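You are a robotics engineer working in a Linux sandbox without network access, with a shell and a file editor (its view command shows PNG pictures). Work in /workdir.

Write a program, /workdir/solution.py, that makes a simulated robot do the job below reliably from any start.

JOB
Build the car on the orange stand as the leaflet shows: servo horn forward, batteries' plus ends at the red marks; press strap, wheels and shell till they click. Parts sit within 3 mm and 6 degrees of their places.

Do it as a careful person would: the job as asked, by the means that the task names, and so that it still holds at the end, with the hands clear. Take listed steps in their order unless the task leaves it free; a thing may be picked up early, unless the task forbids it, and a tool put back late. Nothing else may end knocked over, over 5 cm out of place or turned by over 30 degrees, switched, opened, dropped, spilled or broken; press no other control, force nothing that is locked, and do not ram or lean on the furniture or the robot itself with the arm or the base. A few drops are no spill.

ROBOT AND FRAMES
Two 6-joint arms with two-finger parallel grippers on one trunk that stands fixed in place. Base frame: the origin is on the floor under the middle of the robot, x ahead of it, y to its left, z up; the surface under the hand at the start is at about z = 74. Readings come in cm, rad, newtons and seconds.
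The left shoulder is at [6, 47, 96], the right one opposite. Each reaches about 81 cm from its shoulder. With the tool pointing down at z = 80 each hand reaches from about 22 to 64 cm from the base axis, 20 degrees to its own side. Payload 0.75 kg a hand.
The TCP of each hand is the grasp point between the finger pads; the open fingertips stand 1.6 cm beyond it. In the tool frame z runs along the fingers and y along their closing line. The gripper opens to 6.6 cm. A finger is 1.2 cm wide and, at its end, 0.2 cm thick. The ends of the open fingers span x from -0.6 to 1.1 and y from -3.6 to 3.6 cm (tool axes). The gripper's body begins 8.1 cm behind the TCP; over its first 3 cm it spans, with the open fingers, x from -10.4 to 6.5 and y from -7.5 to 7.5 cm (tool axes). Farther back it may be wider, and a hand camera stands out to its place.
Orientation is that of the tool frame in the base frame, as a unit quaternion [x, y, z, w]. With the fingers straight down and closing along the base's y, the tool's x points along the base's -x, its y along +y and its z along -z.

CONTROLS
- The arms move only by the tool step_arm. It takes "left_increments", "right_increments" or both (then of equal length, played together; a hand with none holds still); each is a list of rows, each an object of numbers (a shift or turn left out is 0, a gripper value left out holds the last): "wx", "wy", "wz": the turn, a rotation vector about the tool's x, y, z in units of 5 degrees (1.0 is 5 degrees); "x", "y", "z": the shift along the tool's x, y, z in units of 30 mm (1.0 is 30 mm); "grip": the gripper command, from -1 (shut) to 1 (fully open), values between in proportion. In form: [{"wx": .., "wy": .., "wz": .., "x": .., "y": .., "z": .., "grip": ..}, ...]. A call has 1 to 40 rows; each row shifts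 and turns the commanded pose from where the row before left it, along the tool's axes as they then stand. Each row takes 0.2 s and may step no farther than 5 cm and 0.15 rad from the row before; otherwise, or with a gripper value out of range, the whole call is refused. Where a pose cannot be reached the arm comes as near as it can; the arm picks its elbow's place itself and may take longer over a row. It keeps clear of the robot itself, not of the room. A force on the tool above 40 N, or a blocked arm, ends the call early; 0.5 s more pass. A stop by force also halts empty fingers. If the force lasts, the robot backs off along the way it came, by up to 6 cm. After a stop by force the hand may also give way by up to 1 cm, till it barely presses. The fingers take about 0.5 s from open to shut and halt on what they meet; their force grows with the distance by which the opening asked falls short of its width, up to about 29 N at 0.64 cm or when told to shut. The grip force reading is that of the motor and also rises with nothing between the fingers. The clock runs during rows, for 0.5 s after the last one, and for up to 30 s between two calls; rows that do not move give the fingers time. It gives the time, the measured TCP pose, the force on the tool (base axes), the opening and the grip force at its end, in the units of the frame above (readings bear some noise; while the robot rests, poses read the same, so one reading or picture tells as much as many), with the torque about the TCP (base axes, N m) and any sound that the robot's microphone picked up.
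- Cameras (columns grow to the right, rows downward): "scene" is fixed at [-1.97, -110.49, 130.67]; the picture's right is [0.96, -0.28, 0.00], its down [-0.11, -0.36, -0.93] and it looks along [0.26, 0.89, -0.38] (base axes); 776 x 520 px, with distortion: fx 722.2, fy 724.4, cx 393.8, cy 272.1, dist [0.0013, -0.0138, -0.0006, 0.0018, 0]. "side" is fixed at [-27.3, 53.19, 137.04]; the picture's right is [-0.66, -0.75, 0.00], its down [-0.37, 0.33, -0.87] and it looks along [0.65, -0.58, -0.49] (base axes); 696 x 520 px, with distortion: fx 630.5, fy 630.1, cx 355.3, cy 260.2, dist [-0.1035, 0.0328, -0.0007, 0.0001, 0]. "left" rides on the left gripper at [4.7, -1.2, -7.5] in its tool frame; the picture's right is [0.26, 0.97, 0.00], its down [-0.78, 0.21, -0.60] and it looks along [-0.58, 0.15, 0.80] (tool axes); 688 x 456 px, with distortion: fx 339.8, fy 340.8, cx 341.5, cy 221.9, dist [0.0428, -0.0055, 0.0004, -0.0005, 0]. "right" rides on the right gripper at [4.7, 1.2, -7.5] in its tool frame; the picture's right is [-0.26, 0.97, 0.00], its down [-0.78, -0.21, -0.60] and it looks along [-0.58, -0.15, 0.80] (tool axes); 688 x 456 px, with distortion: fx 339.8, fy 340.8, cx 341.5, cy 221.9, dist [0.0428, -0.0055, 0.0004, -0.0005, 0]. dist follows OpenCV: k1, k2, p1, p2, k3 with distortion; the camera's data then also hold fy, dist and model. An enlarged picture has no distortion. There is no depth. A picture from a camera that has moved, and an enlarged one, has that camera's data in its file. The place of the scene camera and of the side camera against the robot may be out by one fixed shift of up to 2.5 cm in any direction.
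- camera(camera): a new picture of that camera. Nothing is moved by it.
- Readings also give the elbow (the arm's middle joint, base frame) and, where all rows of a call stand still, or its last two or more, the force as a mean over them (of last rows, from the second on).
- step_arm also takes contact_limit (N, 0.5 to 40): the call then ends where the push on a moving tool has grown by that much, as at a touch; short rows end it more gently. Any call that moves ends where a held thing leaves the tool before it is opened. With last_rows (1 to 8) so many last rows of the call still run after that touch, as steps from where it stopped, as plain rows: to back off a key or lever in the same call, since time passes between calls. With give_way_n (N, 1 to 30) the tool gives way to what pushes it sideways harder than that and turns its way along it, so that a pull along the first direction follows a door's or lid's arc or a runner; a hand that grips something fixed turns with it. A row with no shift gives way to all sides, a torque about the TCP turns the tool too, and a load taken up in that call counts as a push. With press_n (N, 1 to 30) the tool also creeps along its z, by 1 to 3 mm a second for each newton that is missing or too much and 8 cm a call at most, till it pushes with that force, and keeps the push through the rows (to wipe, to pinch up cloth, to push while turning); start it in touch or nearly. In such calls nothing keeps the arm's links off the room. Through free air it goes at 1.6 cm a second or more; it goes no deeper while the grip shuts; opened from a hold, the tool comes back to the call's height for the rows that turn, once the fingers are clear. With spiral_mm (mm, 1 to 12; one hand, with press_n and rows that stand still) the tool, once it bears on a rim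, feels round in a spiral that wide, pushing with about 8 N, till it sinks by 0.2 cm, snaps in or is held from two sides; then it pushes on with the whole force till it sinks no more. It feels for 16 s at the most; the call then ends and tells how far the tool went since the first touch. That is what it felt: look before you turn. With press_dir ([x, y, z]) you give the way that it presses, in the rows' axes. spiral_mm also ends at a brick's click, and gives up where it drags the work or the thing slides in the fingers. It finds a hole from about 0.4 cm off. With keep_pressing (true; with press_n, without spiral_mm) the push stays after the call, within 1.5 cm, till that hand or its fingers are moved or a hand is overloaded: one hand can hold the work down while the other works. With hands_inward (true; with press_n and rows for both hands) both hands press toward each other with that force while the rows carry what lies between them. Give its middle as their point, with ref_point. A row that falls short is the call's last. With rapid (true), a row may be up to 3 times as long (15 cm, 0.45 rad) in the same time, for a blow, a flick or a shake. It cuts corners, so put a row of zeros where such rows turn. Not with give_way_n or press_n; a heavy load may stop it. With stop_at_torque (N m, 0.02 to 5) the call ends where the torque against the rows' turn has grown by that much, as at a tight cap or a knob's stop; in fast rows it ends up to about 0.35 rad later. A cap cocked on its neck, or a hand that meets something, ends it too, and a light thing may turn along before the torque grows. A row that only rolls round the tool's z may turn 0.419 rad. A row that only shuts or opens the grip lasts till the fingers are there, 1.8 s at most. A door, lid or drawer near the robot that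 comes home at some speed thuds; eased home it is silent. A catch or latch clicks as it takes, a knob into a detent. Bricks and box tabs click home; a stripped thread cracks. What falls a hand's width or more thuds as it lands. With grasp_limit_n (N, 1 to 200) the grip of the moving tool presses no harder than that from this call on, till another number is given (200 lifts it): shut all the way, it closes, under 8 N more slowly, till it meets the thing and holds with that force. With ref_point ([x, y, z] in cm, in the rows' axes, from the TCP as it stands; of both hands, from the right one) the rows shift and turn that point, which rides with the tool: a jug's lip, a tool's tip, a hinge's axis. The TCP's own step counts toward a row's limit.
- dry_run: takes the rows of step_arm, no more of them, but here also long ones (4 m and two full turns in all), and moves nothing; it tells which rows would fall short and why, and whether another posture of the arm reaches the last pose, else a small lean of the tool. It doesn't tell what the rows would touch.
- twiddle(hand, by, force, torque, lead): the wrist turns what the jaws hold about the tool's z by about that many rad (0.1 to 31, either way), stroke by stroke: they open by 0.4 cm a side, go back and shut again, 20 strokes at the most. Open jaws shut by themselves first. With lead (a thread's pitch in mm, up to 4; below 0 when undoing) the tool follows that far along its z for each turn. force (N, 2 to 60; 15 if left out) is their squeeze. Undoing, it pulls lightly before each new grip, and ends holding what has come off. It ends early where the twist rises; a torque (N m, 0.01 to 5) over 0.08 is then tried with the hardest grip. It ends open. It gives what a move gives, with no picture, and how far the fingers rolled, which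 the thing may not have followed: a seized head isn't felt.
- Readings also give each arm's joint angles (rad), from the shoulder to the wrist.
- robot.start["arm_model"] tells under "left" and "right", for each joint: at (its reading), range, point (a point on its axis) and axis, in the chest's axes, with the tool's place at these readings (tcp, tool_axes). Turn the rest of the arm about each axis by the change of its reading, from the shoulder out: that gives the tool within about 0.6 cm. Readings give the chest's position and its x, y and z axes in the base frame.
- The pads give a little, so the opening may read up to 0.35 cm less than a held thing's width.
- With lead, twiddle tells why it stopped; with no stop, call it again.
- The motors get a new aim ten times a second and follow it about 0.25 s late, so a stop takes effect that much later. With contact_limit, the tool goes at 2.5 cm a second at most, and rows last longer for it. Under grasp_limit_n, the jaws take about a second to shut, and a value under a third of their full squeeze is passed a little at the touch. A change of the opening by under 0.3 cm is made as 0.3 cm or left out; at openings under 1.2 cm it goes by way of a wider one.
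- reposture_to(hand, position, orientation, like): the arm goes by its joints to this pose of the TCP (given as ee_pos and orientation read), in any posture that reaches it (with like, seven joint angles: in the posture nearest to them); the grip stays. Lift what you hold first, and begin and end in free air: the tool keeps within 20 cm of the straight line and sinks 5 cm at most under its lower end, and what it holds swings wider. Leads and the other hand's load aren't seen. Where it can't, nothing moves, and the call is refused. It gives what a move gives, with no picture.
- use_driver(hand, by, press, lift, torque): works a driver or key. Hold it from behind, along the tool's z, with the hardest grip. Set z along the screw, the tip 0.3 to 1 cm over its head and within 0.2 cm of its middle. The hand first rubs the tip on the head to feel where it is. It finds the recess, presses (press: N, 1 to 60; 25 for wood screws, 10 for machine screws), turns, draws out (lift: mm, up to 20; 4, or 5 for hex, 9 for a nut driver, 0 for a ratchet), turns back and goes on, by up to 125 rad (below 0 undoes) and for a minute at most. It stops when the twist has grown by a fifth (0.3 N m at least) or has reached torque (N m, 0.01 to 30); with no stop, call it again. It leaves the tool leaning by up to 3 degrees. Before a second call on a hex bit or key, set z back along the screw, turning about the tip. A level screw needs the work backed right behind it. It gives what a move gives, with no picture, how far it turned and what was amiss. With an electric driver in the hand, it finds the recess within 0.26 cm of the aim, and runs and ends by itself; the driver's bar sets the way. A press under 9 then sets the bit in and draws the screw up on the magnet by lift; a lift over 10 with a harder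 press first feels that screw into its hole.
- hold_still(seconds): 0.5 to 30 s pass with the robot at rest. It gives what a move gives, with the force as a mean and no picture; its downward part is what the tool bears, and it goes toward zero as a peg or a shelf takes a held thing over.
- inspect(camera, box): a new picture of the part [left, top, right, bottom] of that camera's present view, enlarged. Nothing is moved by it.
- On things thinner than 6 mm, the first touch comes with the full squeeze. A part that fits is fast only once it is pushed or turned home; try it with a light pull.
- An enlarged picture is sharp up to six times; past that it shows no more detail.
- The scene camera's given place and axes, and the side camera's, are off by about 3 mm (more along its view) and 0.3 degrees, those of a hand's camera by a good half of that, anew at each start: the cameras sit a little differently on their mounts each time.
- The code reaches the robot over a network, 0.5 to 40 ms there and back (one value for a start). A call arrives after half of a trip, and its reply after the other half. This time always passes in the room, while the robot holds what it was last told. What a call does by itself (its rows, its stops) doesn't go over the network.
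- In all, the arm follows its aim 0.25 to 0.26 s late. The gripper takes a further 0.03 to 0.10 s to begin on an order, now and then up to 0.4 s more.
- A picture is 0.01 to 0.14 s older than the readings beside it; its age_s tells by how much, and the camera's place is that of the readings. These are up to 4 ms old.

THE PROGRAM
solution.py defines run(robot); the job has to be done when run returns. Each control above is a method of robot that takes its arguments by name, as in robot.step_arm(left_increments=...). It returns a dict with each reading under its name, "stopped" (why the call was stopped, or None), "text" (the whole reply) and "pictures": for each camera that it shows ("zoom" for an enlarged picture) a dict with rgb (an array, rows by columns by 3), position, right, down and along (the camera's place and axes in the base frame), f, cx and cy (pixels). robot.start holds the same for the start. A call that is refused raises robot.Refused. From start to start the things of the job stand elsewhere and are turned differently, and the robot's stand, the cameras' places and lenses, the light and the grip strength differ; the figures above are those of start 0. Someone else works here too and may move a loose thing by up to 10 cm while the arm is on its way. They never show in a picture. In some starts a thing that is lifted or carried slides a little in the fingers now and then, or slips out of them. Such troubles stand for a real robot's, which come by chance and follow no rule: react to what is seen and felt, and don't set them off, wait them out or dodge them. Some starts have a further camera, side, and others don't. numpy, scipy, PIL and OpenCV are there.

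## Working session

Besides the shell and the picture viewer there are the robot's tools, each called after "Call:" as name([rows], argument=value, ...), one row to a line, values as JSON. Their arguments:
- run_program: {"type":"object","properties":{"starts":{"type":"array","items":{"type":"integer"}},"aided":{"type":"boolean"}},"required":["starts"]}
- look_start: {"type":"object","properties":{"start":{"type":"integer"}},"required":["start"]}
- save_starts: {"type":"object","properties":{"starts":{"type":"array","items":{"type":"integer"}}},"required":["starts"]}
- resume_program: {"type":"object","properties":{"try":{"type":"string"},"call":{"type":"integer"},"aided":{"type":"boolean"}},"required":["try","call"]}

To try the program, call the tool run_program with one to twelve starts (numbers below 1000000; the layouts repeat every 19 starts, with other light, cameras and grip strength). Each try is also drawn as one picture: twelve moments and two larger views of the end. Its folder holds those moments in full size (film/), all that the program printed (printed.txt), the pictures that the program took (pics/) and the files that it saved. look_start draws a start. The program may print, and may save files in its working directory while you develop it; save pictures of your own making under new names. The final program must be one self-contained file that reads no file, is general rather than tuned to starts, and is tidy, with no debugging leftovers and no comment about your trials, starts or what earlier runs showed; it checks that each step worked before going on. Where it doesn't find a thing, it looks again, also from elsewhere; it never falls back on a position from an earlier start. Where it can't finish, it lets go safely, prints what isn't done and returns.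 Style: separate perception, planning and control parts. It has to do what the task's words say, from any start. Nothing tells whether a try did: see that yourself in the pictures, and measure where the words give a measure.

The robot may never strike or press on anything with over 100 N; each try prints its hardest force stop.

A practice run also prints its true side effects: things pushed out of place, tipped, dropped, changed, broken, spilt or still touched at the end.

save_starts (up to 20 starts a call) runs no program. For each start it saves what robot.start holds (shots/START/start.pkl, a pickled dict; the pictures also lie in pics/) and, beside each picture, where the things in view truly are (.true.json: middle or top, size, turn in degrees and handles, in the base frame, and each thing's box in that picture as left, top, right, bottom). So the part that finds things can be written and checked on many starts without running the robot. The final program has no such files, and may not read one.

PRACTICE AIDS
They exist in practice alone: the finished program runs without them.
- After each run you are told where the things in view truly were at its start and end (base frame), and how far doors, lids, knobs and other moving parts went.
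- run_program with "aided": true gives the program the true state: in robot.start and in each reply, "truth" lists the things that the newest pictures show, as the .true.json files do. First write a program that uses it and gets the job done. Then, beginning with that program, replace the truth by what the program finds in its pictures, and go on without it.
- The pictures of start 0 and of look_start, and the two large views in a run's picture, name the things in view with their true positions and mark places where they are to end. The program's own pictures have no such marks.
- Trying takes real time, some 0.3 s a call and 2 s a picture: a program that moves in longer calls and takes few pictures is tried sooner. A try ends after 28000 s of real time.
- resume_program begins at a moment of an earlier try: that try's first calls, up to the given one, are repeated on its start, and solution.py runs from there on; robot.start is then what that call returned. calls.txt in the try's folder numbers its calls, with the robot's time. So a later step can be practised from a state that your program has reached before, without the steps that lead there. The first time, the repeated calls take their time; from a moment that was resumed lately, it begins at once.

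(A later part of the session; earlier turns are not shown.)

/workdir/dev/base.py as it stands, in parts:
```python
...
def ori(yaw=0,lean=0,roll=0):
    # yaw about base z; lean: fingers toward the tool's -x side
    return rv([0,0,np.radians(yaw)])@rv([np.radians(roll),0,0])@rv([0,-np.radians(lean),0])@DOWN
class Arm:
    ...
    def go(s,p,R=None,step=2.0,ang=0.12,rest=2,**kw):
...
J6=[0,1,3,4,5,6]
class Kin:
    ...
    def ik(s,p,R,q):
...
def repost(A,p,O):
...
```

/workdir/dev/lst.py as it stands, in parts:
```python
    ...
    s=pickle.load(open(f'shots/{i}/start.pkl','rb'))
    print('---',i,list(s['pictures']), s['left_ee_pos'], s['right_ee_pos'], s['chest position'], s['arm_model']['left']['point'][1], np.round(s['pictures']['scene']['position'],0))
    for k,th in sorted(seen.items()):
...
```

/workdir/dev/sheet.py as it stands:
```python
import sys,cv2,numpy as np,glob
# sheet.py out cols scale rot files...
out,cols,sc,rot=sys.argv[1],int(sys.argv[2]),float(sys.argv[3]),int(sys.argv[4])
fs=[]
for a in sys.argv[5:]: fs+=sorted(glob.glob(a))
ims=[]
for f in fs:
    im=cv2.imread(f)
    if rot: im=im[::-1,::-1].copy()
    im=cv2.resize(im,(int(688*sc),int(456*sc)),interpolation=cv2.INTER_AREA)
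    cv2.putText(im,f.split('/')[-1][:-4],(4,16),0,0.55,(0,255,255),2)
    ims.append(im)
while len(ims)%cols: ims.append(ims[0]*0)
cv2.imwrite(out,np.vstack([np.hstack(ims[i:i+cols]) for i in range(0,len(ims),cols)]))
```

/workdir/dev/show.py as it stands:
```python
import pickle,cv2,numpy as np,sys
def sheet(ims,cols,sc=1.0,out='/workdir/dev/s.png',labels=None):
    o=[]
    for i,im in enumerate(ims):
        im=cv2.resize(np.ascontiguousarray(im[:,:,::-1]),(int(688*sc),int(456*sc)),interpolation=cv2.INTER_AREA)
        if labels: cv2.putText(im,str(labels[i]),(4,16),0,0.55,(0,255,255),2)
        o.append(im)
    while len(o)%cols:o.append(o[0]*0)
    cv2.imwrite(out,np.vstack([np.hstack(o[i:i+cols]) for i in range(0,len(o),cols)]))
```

View /workdir/dev/s.png

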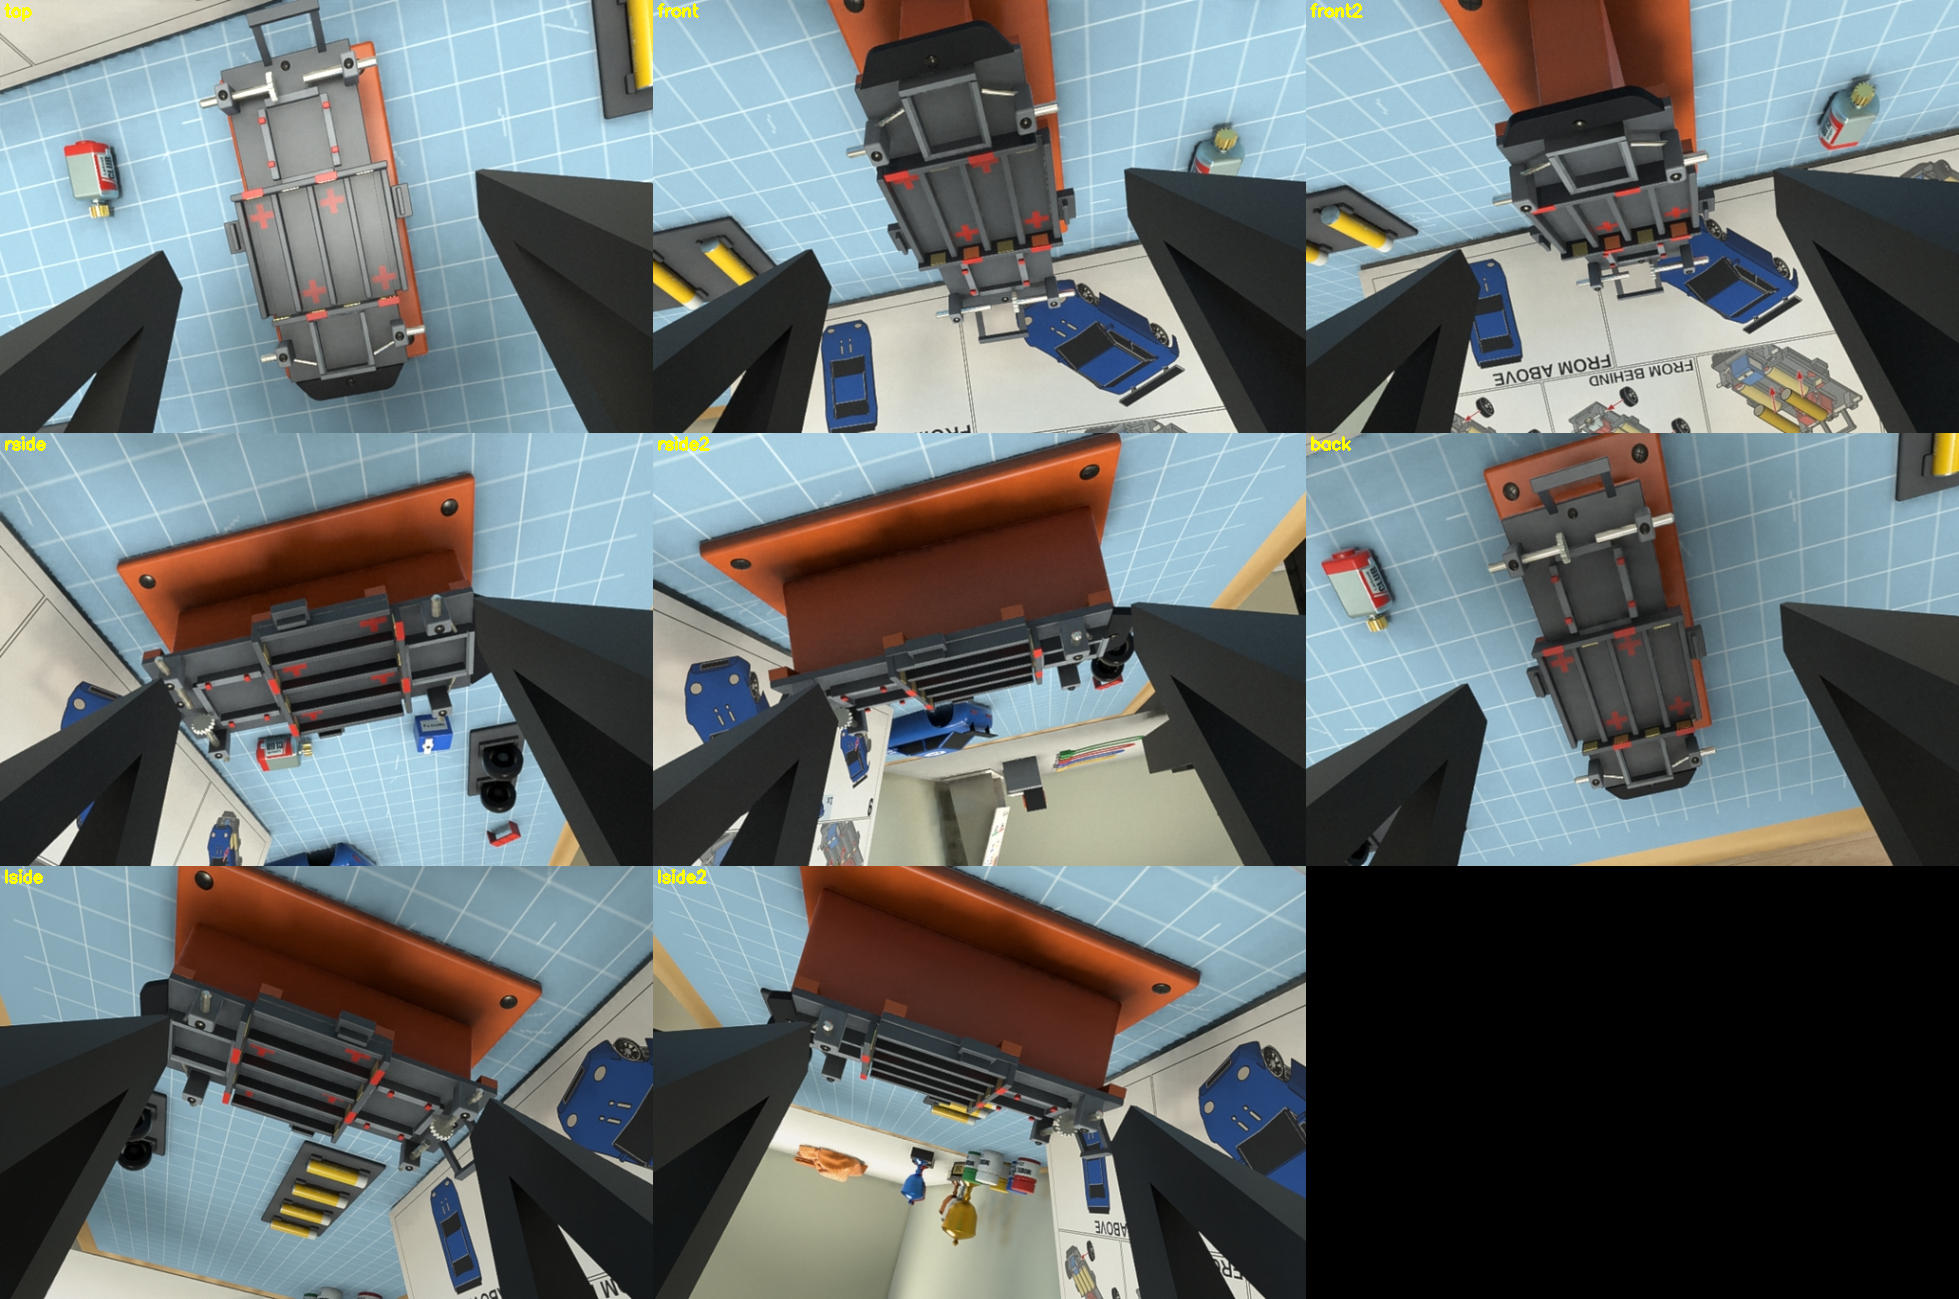

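```bash
cd /workdir && python3 - <<'E'
import sys; sys.path.insert(0,'/workdir/dev')
from show import *
S={s['tag']:s for s in pickle.load(open('/workdir/runs/005_start3/shots.pkl','rb'))}
tags=[t for t in S if t.split('_')[0] in('motor','servo','strap','shell')]
sheet([S[t]['zs'][0]['rgb'][::-1,::-1] for t in tags],4,0.72,labels=tags)
tags=[t for t in S if t.split('_')[0] in('bat','wh')]
sheet([S[t]['zs'][k]['rgb'][::-1,::-1] for t in tags for k in (0,1)],4,0.72,labels=[t for t in tags for k in (0,1)],out='dev/s2.png')
E
ls runs/005_start3/pics | tail -16
```

```text
239_scene.json
239_scene.png
240_zoom.json
240_zoom.png
241_zoom.json
241_zoom.png
242_zoom.json
242_zoom.png
244_zoom.json
244_zoom.png
245_zoom.json
245_zoom.png
247_zoom.json
247_zoom.png
248_right.json
248_right.png
```

View /workdir/dev/s.png

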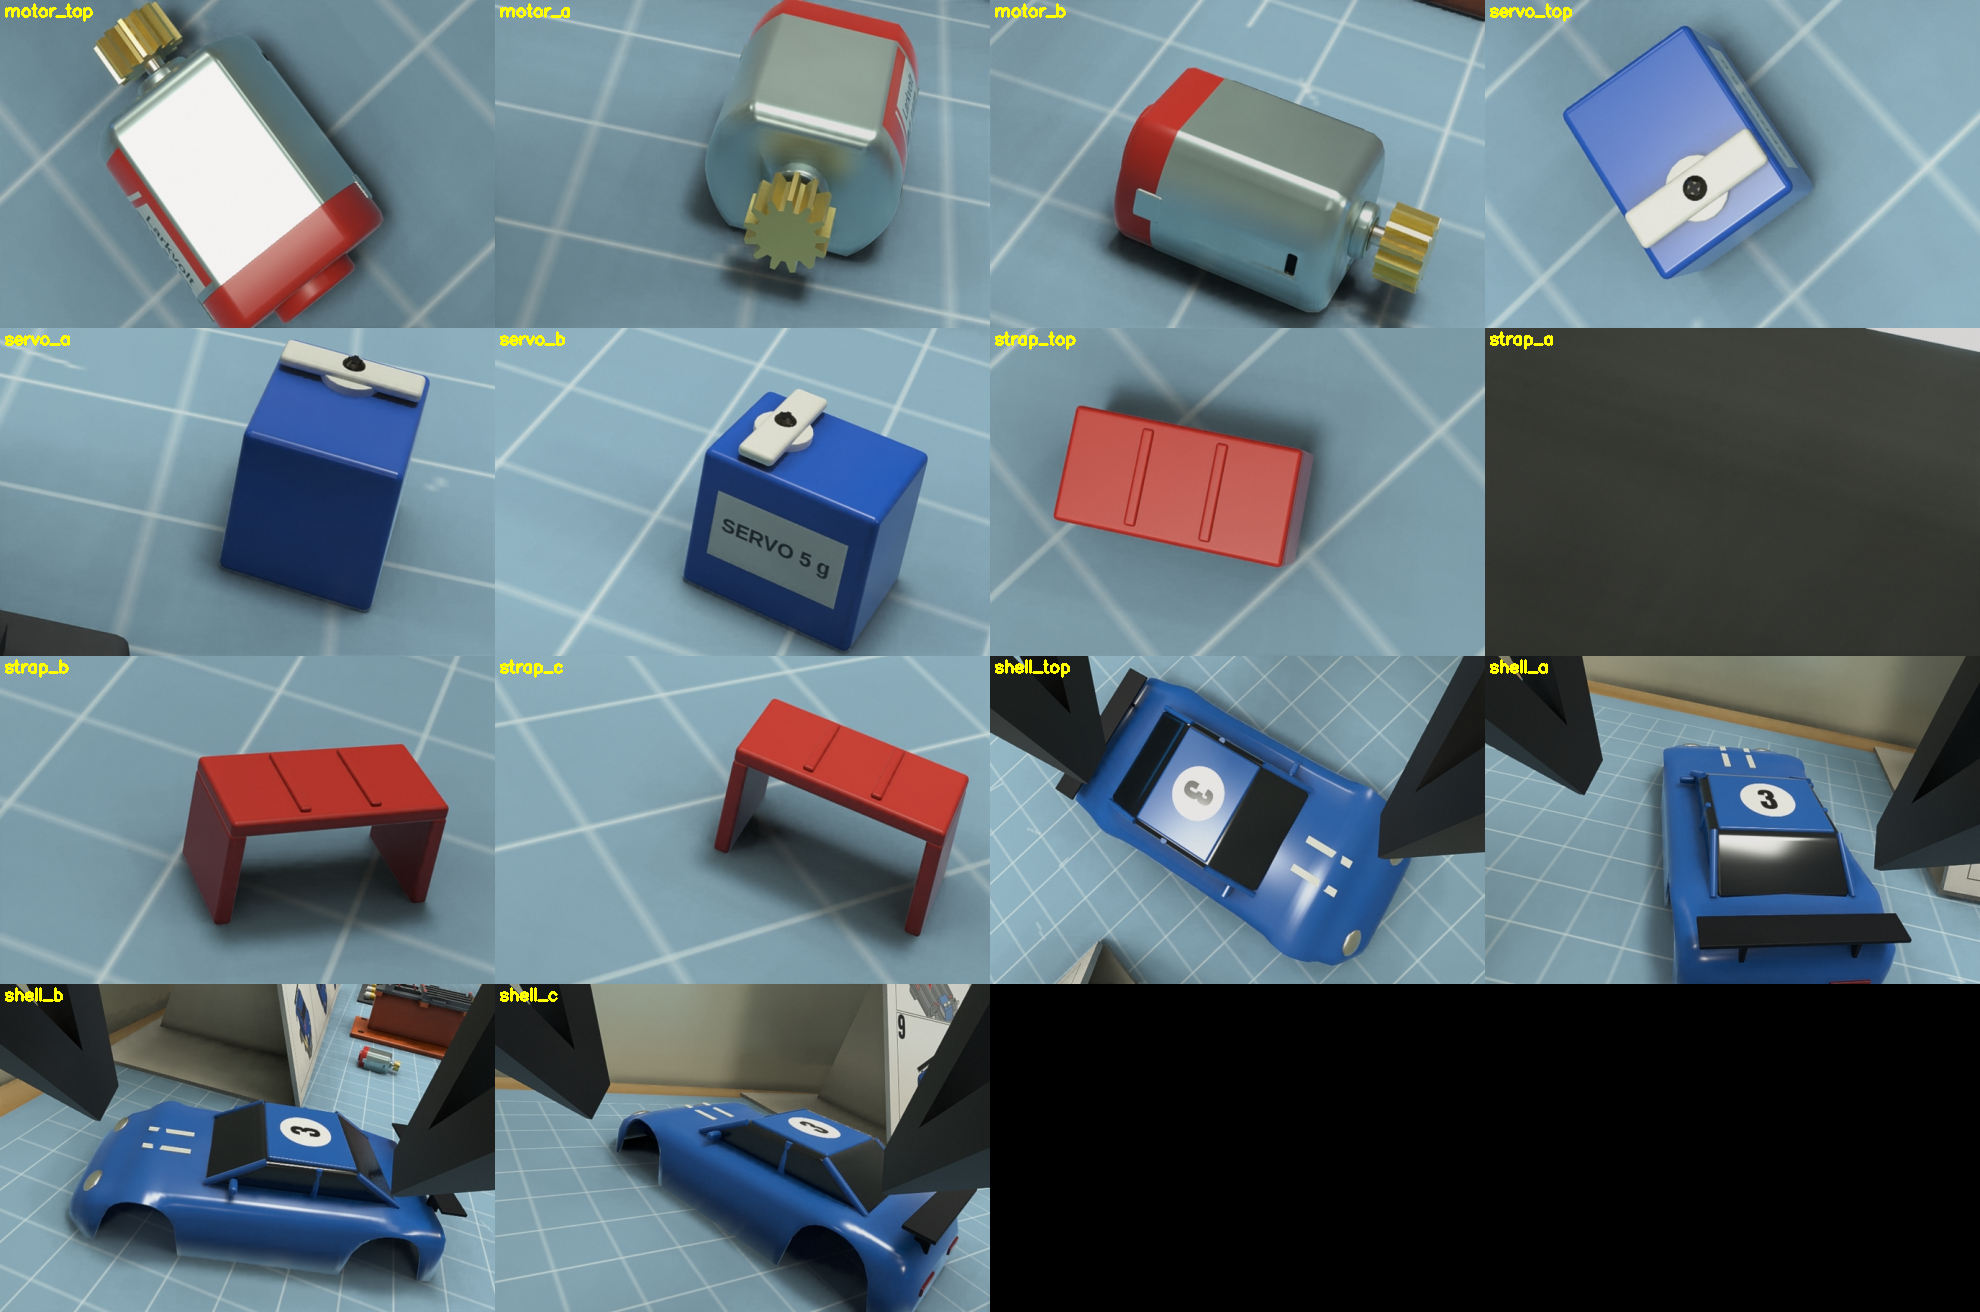

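View /workdir/dev/s2.png

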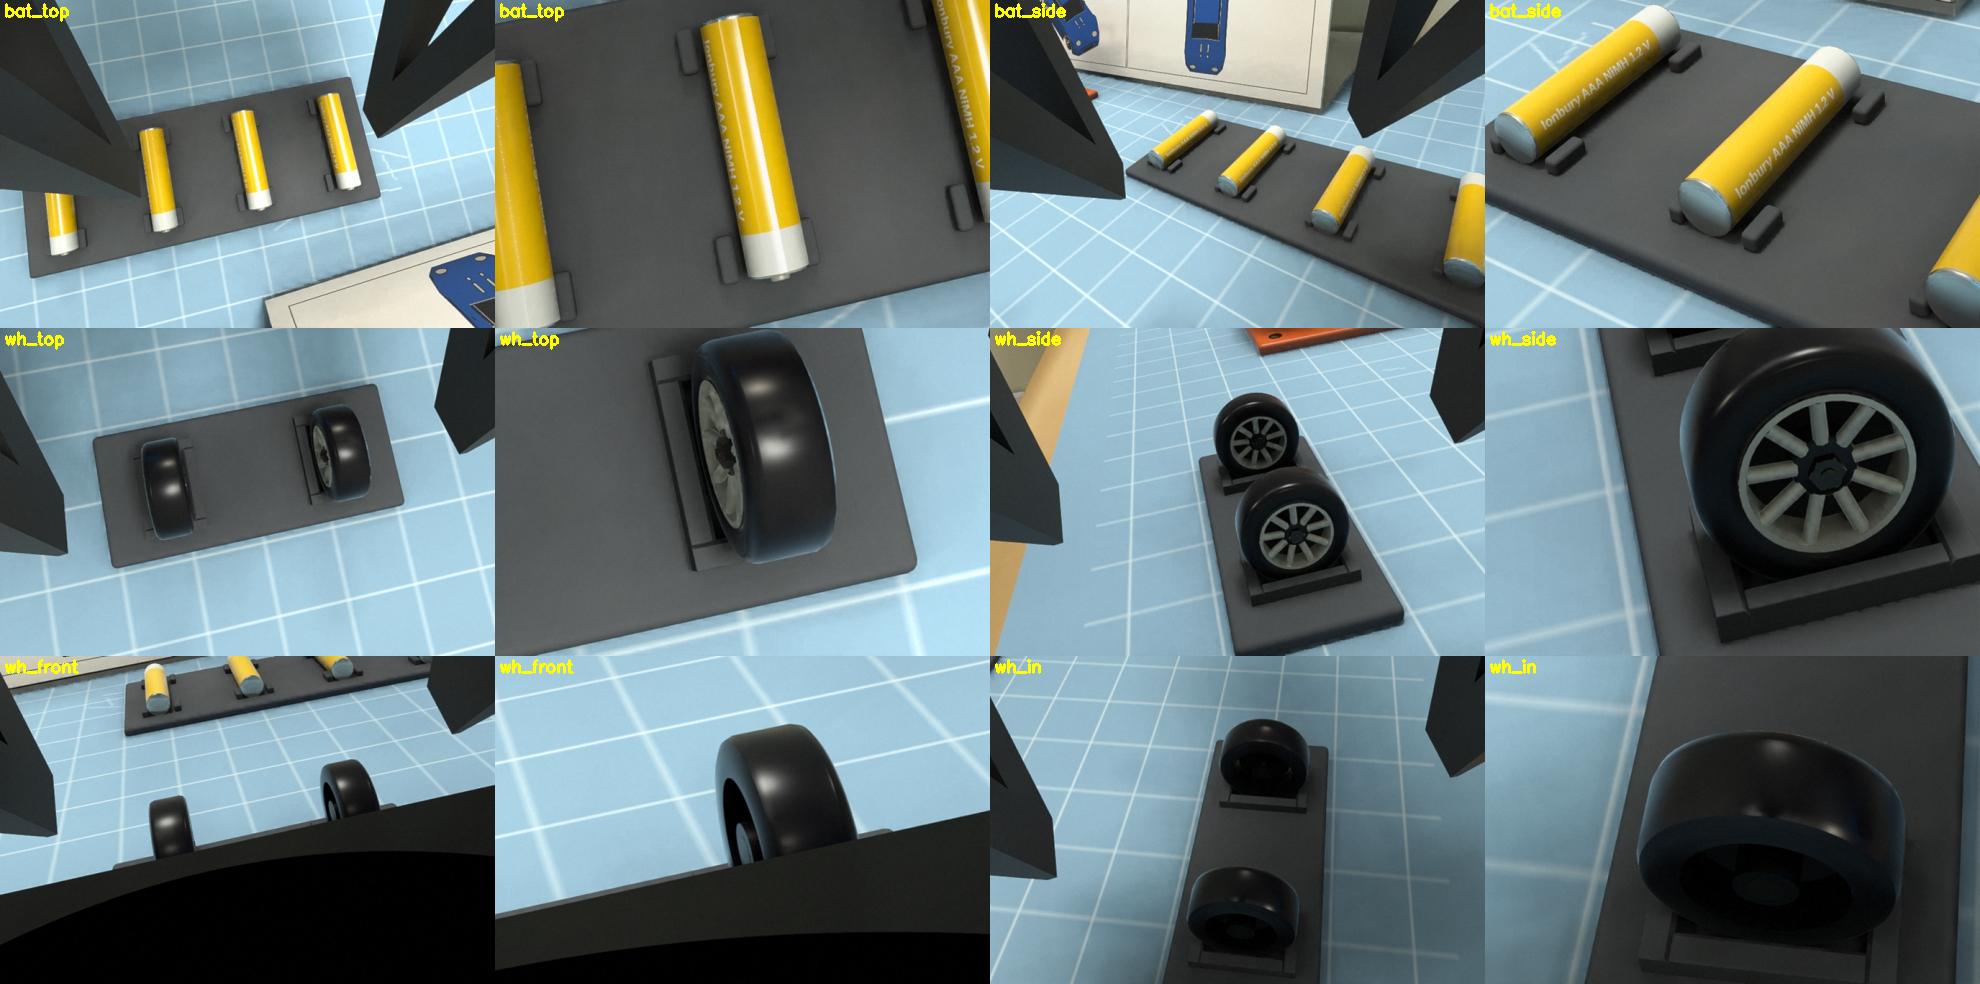

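```bash
cd /workdir && python3 dev/sheet.py dev/s.png 3 0.9 0 'runs/005_start3/pics/24[0-8]*.png'
```

```text
(no output)
```

View /workdir/dev/s.png

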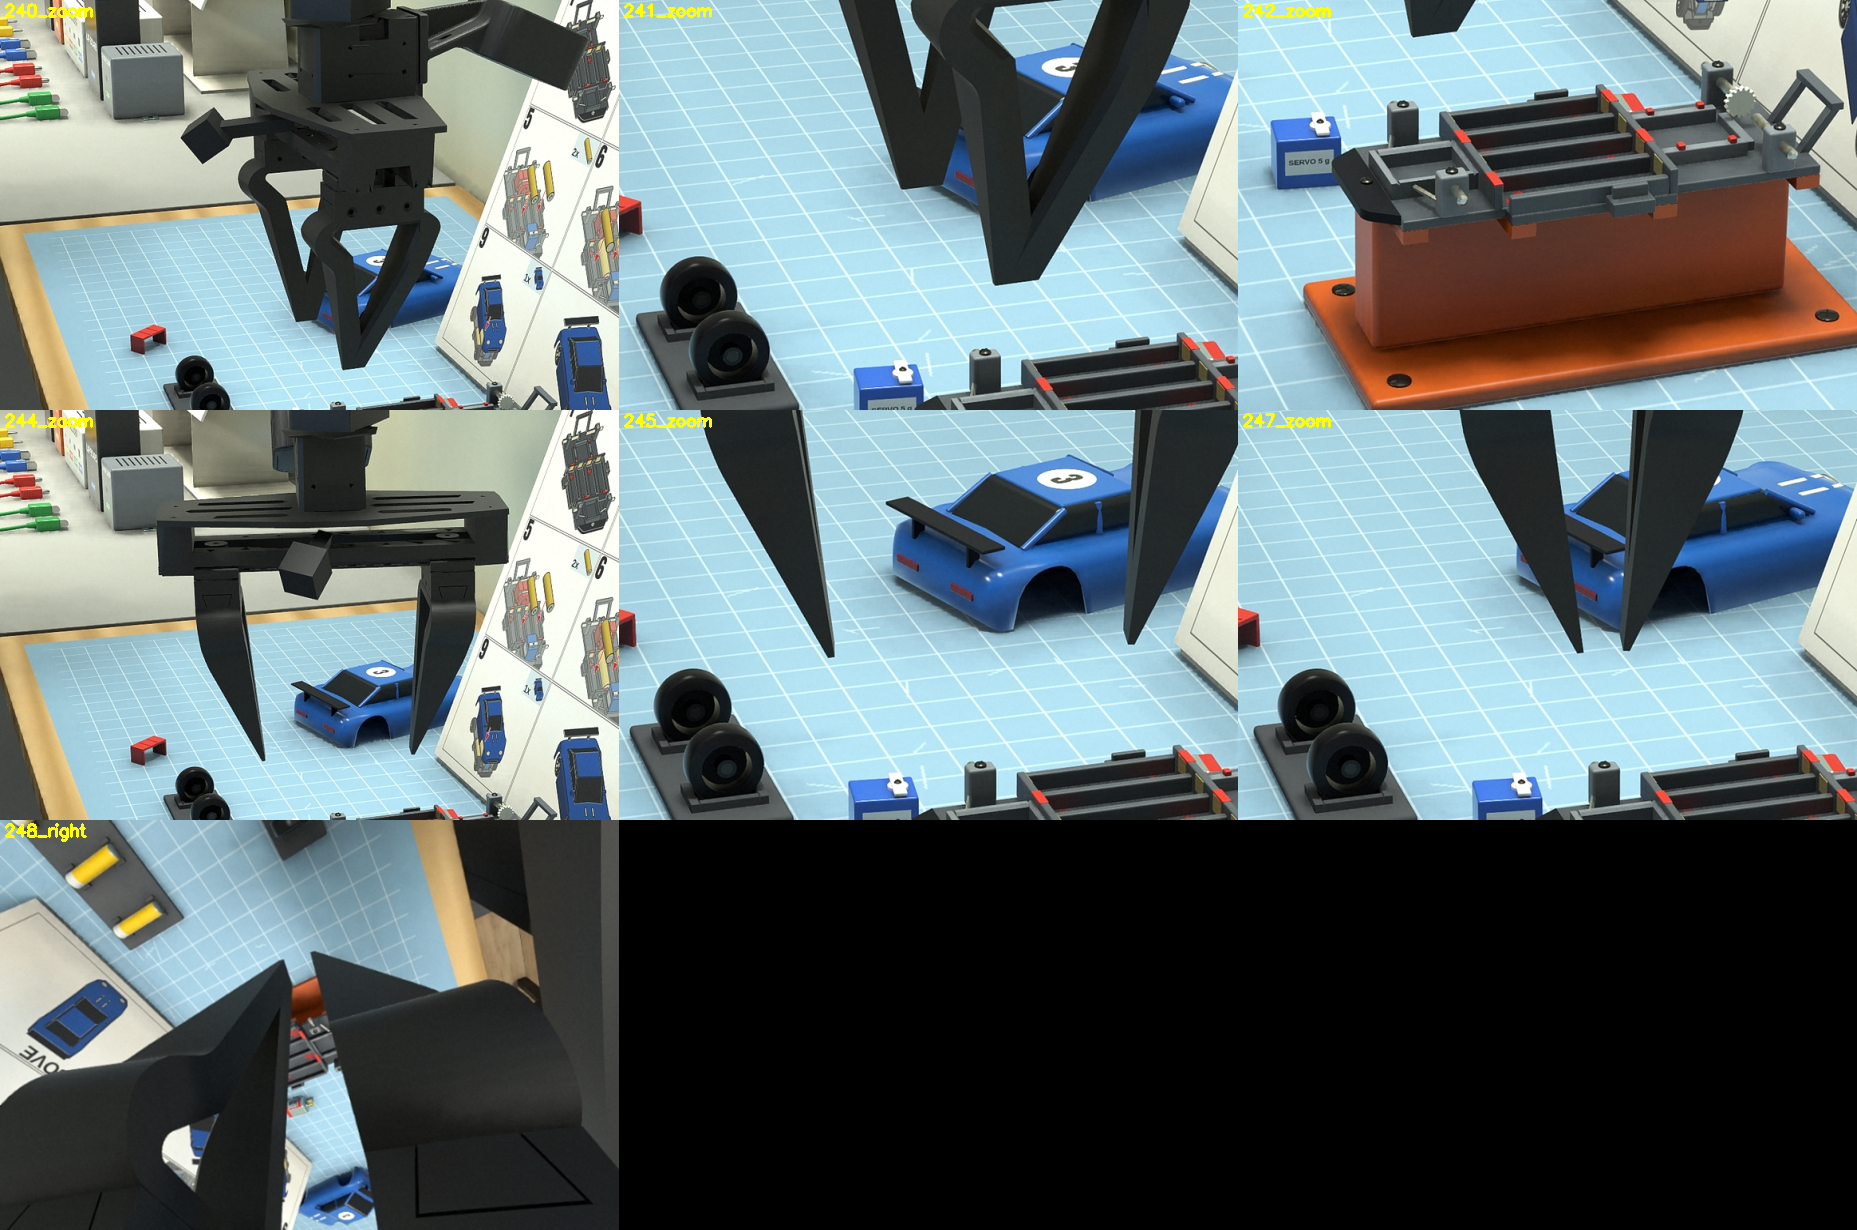

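```bash
cd /workdir && cat > dev/grid0.py <<'E'
import numpy as np,cv2
from scipy.spatial.transform import Rotation as Rot
def rv(v): return Rot.from_rotvec(v).as_matrix()
def lg(R): return Rot.from_matrix(R).as_rotvec()
def camR(pic): return Rot.from_matrix(np.array([pic['right'],pic['down'],pic['along']]).T).as_matrix()
def rays(pic,uv):
    K=np.array([[pic['f'],0,pic['cx']],[0,pic.get('fy',pic['f']),pic['cy']],[0,0,1]])
    xy=cv2.undistortPoints(uv.reshape(-1,1,2).astype(np.float64),K,np.array(pic.get('dist',np.zeros(5)),float)).reshape(-1,2)
    return np.c_[xy,np.ones(len(xy))]
def ridges(pic,sig=1.3):
    im=pic['rgb'].astype(np.float32)
    sm=cv2.GaussianBlur(im,(0,0),2.5)
    mat=(sm[...,2]>1.08*sm[...,0])&(sm[...,1]>1.04*sm[...,0])&(sm[...,2]<1.9*sm[...,0])&(sm[...,1]>55)
    mat=cv2.erode(mat.astype(np.uint8),np.ones((5,5),np.uint8))>0
    g=cv2.GaussianBlur(0.6*im[...,0]+0.4*im[...,1],(0,0),sig)
    gy,gx=np.gradient(g);gxy,gxx=np.gradient(gx);gyy=np.gradient(gy,axis=0)
    tr=(gxx+gyy)/2;df=np.hypot((gxx-gyy)/2,gxy);l1=tr-df;l2=tr+df
    ok=mat&(-l1>0.004*g)&(np.abs(l2)<0.4*-l1)
    ok[:4]=ok[-4:]=False;ok[:,:4]=ok[:,-4:]=False
    v,u=np.nonzero(ok)
    a=0.5*np.arctan2(-2*gxy[ok],gyy[ok]-gxx[ok]);n=np.c_[np.cos(a),np.sin(a)]
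    t=-(gx[ok]*n[:,0]+gy[ok]*n[:,1])/l1[ok]
    k=(np.abs(t[:,None]*n)<=0.5).all(1)
    uv=(np.c_[u,v]+t[:,None]*n)[k];n=n[k]
    return uv,np.c_[-n[:,1],n[:,0]]
def fitgrid(pic,S=2.0,z0=74.0,org=(0,0),R=None,p=None,dbg=False):
    uv,tg=ridges(pic)
    r=rays(pic,uv);r2=rays(pic,uv+tg);N=np.cross(r,r2);N/=np.linalg.norm(N,axis=1)[:,None]
    R=camR(pic) if R is None else R;p=np.array(pic['position'] if p is None else p,float)
    for c in (0.15,0.1,0.06,0.04,0.03,0.03):
        W=N@R.T;ax=(np.abs(W[:,1])<np.abs(W[:,0])).astype(int);E=np.eye(3)[ax]
        e=(W*E).sum(1);J=np.cross(W,E);w=np.clip(1-(e/c)**2,0,1)**2
        R=rv(-np.linalg.solve(J.T@(J*w[:,None])+1e-2*np.eye(3),J.T@(w*e)))@R
    d=r@R.T;k=(w>0.2)&(d[:,2]<-0.3*np.linalg.norm(d,axis=1))
    r,ax,d,uv=r[k],1-ax[k],d[k],uv[k];i=np.arange(len(r))
    s=(d/-d[:,2:])[i,ax];wt=(d[:,2]**2/(d**2).sum(1))**2
    hs=(p[2]-z0)*np.linspace(0.8,1.25,181)
    ph=np.exp(2j*np.pi*hs[:,None]*s/S)*wt
    A=np.array([ph[:,ax==a].sum(1) for a in (0,1)]);b=np.abs(A).sum(0).argmax()
    p[2]=z0+hs[b]
    for a in (0,1):
        want=org[a]-np.angle(A[a,b])*S/2/np.pi
        p[a]+=(want-p[a]+S/2)%S-S/2
    for c in (8,5,3,2,1.5,1,1):
        d=r@R.T;h=p[2]-z0;t=h/-d[:,2];X=p+d*t[:,None]
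        e=(X[i,ax]-np.array(org)[ax]+S/2)%S-S/2
        G=np.eye(3)[ax];G[:,2]=-d[i,ax]/d[:,2]
        sc=pic['f']/t/np.linalg.norm((G@R)[:,:2],axis=1)
        J=np.c_[G,np.cross(X-p,G)]*sc[:,None];e=e*sc
        w=np.clip(1-(e/np.minimum(c,0.3*S*sc))**2,0,1)**2*(S*sc>5)
        H=J.T@(J*w[:,None]);dx=-np.linalg.solve(H+1e-3*np.eye(6),J.T@(w*e))
        p+=dx[:3];R=rv(dx[3:])@R
    inl=w>0.3
    if dbg: return p,R,uv,e,inl
    return p,R,inl.sum(),len(e),np.sqrt(np.mean(e[inl]**2))
if __name__=='__main__':
    import pickle,time
    np.set_printoptions(suppress=True,linewidth=200,precision=2)
    for s in pickle.load(open('/workdir/runs/005_start3/shots.pkl','rb')):
        pic=s['pic'];t=time.time()
        p,R,n,m,rms=fitgrid(pic)
        print('%-10s'%s['tag'],s['side'][0],'h %.2f %.2f'%(pic['position'][2]-74,p[2]-74),p-pic['position'],np.degrees(lg(R@camR(pic).T)),np.degrees(lg(s['R'].T@R@camR(pic).T@s['R'])),n,m,'%.2f'%rms,'%.2fs'%(time.time()-t))
E
python3 dev/grid0.py
```

```text
top        r h 23.84 23.97 [0.47 1.11 0.13] [-1.75 -1.81  1.33] [-1.04  1.82 -1.93] 2612 2724 0.31 0.07s
front      r h 18.39 18.73 [ 0.31 -0.45  0.34] [ 2.32 -1.7   1.62] [-2.73 -1.71 -0.72] 361 1722 0.29 0.03s
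front2     r h 13.14 13.85 [-1.07 -1.38  0.71] [ 1.77 -3.47  3.19] [-3.39 -3.49 -1.31] 438 1414 0.31 0.03s
rside      r h 18.58 18.28 [ 0.11  0.47 -0.3 ] [-0.9  -1.12  1.6 ] [ 0.52  0.91 -1.88] 772 1156 0.31 0.03s
rside2     r h 11.07 11.63 [0.39 0.28 0.56] [-0.71  2.61  2.96] [-3.95  0.69 -0.04] 212 614 0.31 0.02s
back       r h 22.98 23.04 [ 0.55 -0.96  0.06] [-2.1  -1.36  1.04] [-2.1   1.38 -1.01] 2179 2257 0.26 0.04s
bat_top    r h 17.87 17.95 [ 0.62 -0.81  0.08] [-1.69 -0.6   1.86] [-0.75  0.6  -2.4 ] 2723 2859 0.27 0.03s
bat_side   r h 10.89 10.77 [ 0.09 -0.73 -0.12] [-1.05 -0.02  2.33] [-0.5   0.73 -2.39] 1798 1830 0.14 0.03s
wh_top     r h 17.61 17.70 [-1.32  1.06  0.09] [-1.49 -1.26  1.99] [-0.5   1.26 -2.43] 2542 2636 0.12 0.04s
wh_side    r h 9.81 9.71 [ 0.13 -0.92 -0.1 ] [-0.79  0.15  2.38] [-1.5   0.78 -1.86] 1479 1535 0.17 0.03s
wh_front   r h 10.81 10.65 [ 0.59  1.07 -0.16] [-1.18 -1.13  2.06] [-0.22 -1.12 -2.37] 568 683 0.17 0.02s
wh_in      r h 14.80 14.51 [ 0.55 -0.91 -0.29] [-1.67 -0.78  1.86] [-0.47 -1.85 -1.8 ] 2125 2228 0.17 0.03s
lside      l h 16.95 16.89 [ 0.52 -0.7  -0.06] [-1.81  2.73  3.63] [ 1.   -1.83 -4.42] 873 991 0.19 0.02s
lside2     l h 10.71 10.81 [-1.24 -0.67  0.1 ] [-1.36  2.92  4.03] [-1.   -1.39 -4.86] 460 501 0.18 0.02s
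motor_top  l h 16.29 16.22 [ 1.16 -0.21 -0.07] [-1.82  2.    4.16] [-0.71  0.57 -4.88] 4351 5103 0.23 0.07s
motor_a    l h 9.75 9.56 [ 0.73 -0.79 -0.19] [-2.28  1.52  3.87] [ 0.28  1.14 -4.6 ] 1975 2020 0.16 0.03s
motor_b    l h 10.14 10.22 [ 0.45 -0.7   0.08] [-1.58  2.13  4.28] [-0.26 -1.63 -4.76] 1551 1620 0.22 0.02s
servo_top  l h 16.53 16.41 [ 1.19 -0.24 -0.12] [-1.44  1.94  4.4 ] [-0.36  0.32 -5.  ] 5243 5714 0.17 0.05s
servo_a    l h 9.86 9.66 [ 0.78 -0.83 -0.2 ] [-1.85  1.63  4.08] [-0.2   1.31 -4.58] 1780 1815 0.18 0.02s
servo_b    l h 10.09 10.03 [ 0.44  1.25 -0.06] [-1.34  2.03  4.65] [-0.55 -1.37 -5.03] 1966 2028 0.17 0.03s
strap_top  l h 16.62 16.52 [ 1.18 -0.22 -0.1 ] [-1.22  1.42  4.99] [ 0.42  0.36 -5.3 ] 4146 4150 0.09 0.04s
strap_a    l h 11.39 11.24 [-0.1  -0.84 -0.15] [-1.64  1.27  4.64] [-0.73  0.98 -4.93] 360 507 0.19 0.01s
strap_b    l h 10.13 10.04 [ 0.4   1.22 -0.09] [-0.99  1.52  5.  ] [-1.19 -0.99 -5.09] 2069 2153 0.12 0.03s
strap_c    l h 11.17 11.05 [ 0.63  1.31 -0.12] [-1.32  1.86  4.63] [-1.65  0.21 -4.88] 2109 2144 0.14 0.03s
shell_top  l h 21.67 21.74 [ 1.06 -0.25  0.07] [-2.26  1.34  4.3 ] [-0.3   1.3  -4.86] 6909 6990 0.23 0.07s
shell_a    l h 13.45 14.12 [-0.28 -0.32  0.67] [-5.75 -0.23  3.41] [ 3.18 -1.23 -5.76] 653 1687 0.32 0.02s
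shell_b    l h 13.47 13.18 [-0.77 -0.3  -0.29] [-4.04  3.37  3.12] [ 1.37 -4.06 -4.37] 552 1534 0.22 0.02s
shell_c    l h 9.09 9.08 [ 0.59  1.33 -0.01] [-1.95  1.6   4.55] [-1.42 -0.46 -4.99] 1828 1898 0.19 0.02s
```

```bash
cd /workdir && cat > solution.py <<'E'
import sys; sys.path.insert(0,'/workdir/dev')
from base import *
import grid0
np.set_printoptions(suppress=True,linewidth=200,precision=3)
def run(robot):
    R=Arm(robot,'right');L=Arm(robot,'left');K=Kin(robot.start['arm_model']['right'])
    L.go([25,30,105],ori(0,0))
    p=np.array([38,-19,84.]);O=ori(0,10)
    repost(R,p,O);R.go(p-[0,0,3])
    log=[]
    def rec(tag):
        pic=robot.camera(camera='right')['pictures']['right']
        pc,Rc,n,m,rms=grid0.fitgrid(pic,org=(-0.5,1))
        Rt=Rc@grid0.camR(pic).T@R.R;pt=pc-Rt@(R.R.T@(pic['position']-R.p))
        qc=K.ik(R.cp,R.cR,R.q[J6])
        log.append((tag,R.cp.copy(),qc,R.q[J6].copy(),R.p.copy(),R.R.copy(),R.f.copy(),pt,Rt,n))
    rec('0')
    for i in range(8):
        R.go(R.cp+[0.001*(-1)**i,0,0]);rec('tiny')
    for a in range(3):
        for d in [0.04]*16+[-0.04]*16:
            R.go(R.cp+np.eye(3)[a]*d*(-1 if a==2 else 1));rec('xyz'[a])
    pickle.dump(log,open('log.pkl','wb'))
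E
```

```text
(no output)
```

Call:
run_program(starts=[3], aided=true)

```text
start 3: the program ran to its end; ended at 128 s after 213 calls; force stops 0; side effects: none; picture: runs/006_start3/film.png
truly, at the start (base frame, cm): club motor middle [42.9, 0.6, 74.8], turned -5.0 degrees; steering servo middle [33.8, 1.3, 74.9], turned -98.0 degrees; race battery middle [43.5, -24.6, 74.9], turned 90.0 degrees; race battery middle [43.5, -28.8, 74.9], turned 90.0 degrees; race battery middle [43.5, -33.0, 74.9], turned 90.0 degrees; race battery middle [43.5, -37.2, 74.9], turned 90.0 degrees; motor strap middle [28.1, 18.6, 74.6], turned 37.0 degrees; race wheel middle [29.5, -24.7, 75.6], turned 0.0 degrees; race wheel middle [29.5, -29.3, 75.6], turned 0.0 degrees; race wheel middle [29.5, 9.3, 75.6], turned 180.0 degrees; race wheel middle [29.5, 4.7, 75.6], turned 180.0 degrees; blue body shell middle [47.8, 21.5, 75.9], turned -73.0 degrees; model car leaflet middle [55.8, -8.1, 88.3], turned -87.0 degrees
truly, at the end (base frame, cm): club motor middle [42.9, 0.6, 74.8], turned -5.0 degrees; steering servo middle [33.8, 1.3, 74.9], turned -98.0 degrees; race battery middle [43.5, -24.6, 74.9], turned 90.0 degrees; race battery middle [43.5, -28.8, 74.9], turned 90.0 degrees; race battery middle [43.5, -33.0, 74.9], turned 90.0 degrees; race battery middle [43.5, -37.2, 74.9], turned 90.0 degrees; motor strap middle [28.1, 18.6, 74.6], turned 37.0 degrees; race wheel middle [29.5, -24.7, 75.6], turned 0.0 degrees; race wheel middle [29.5, -29.3, 75.6], turned 0.0 degrees; race wheel middle [29.5, 9.3, 75.6], turned 180.0 degrees; race wheel middle [29.5, 4.7, 75.6], turned 180.0 degrees; blue body shell middle [47.8, 21.5, 75.9], turned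 -73.0 degrees; model car leaflet middle [55.8, -8.1, 88.3], turned -87.0 degrees; white paint pot middle [53.8, -57.8, 76.2], turned -87.0 degrees; red paint pot middle [58.5, -55.5, 76.2], turned -110.0 degrees
```

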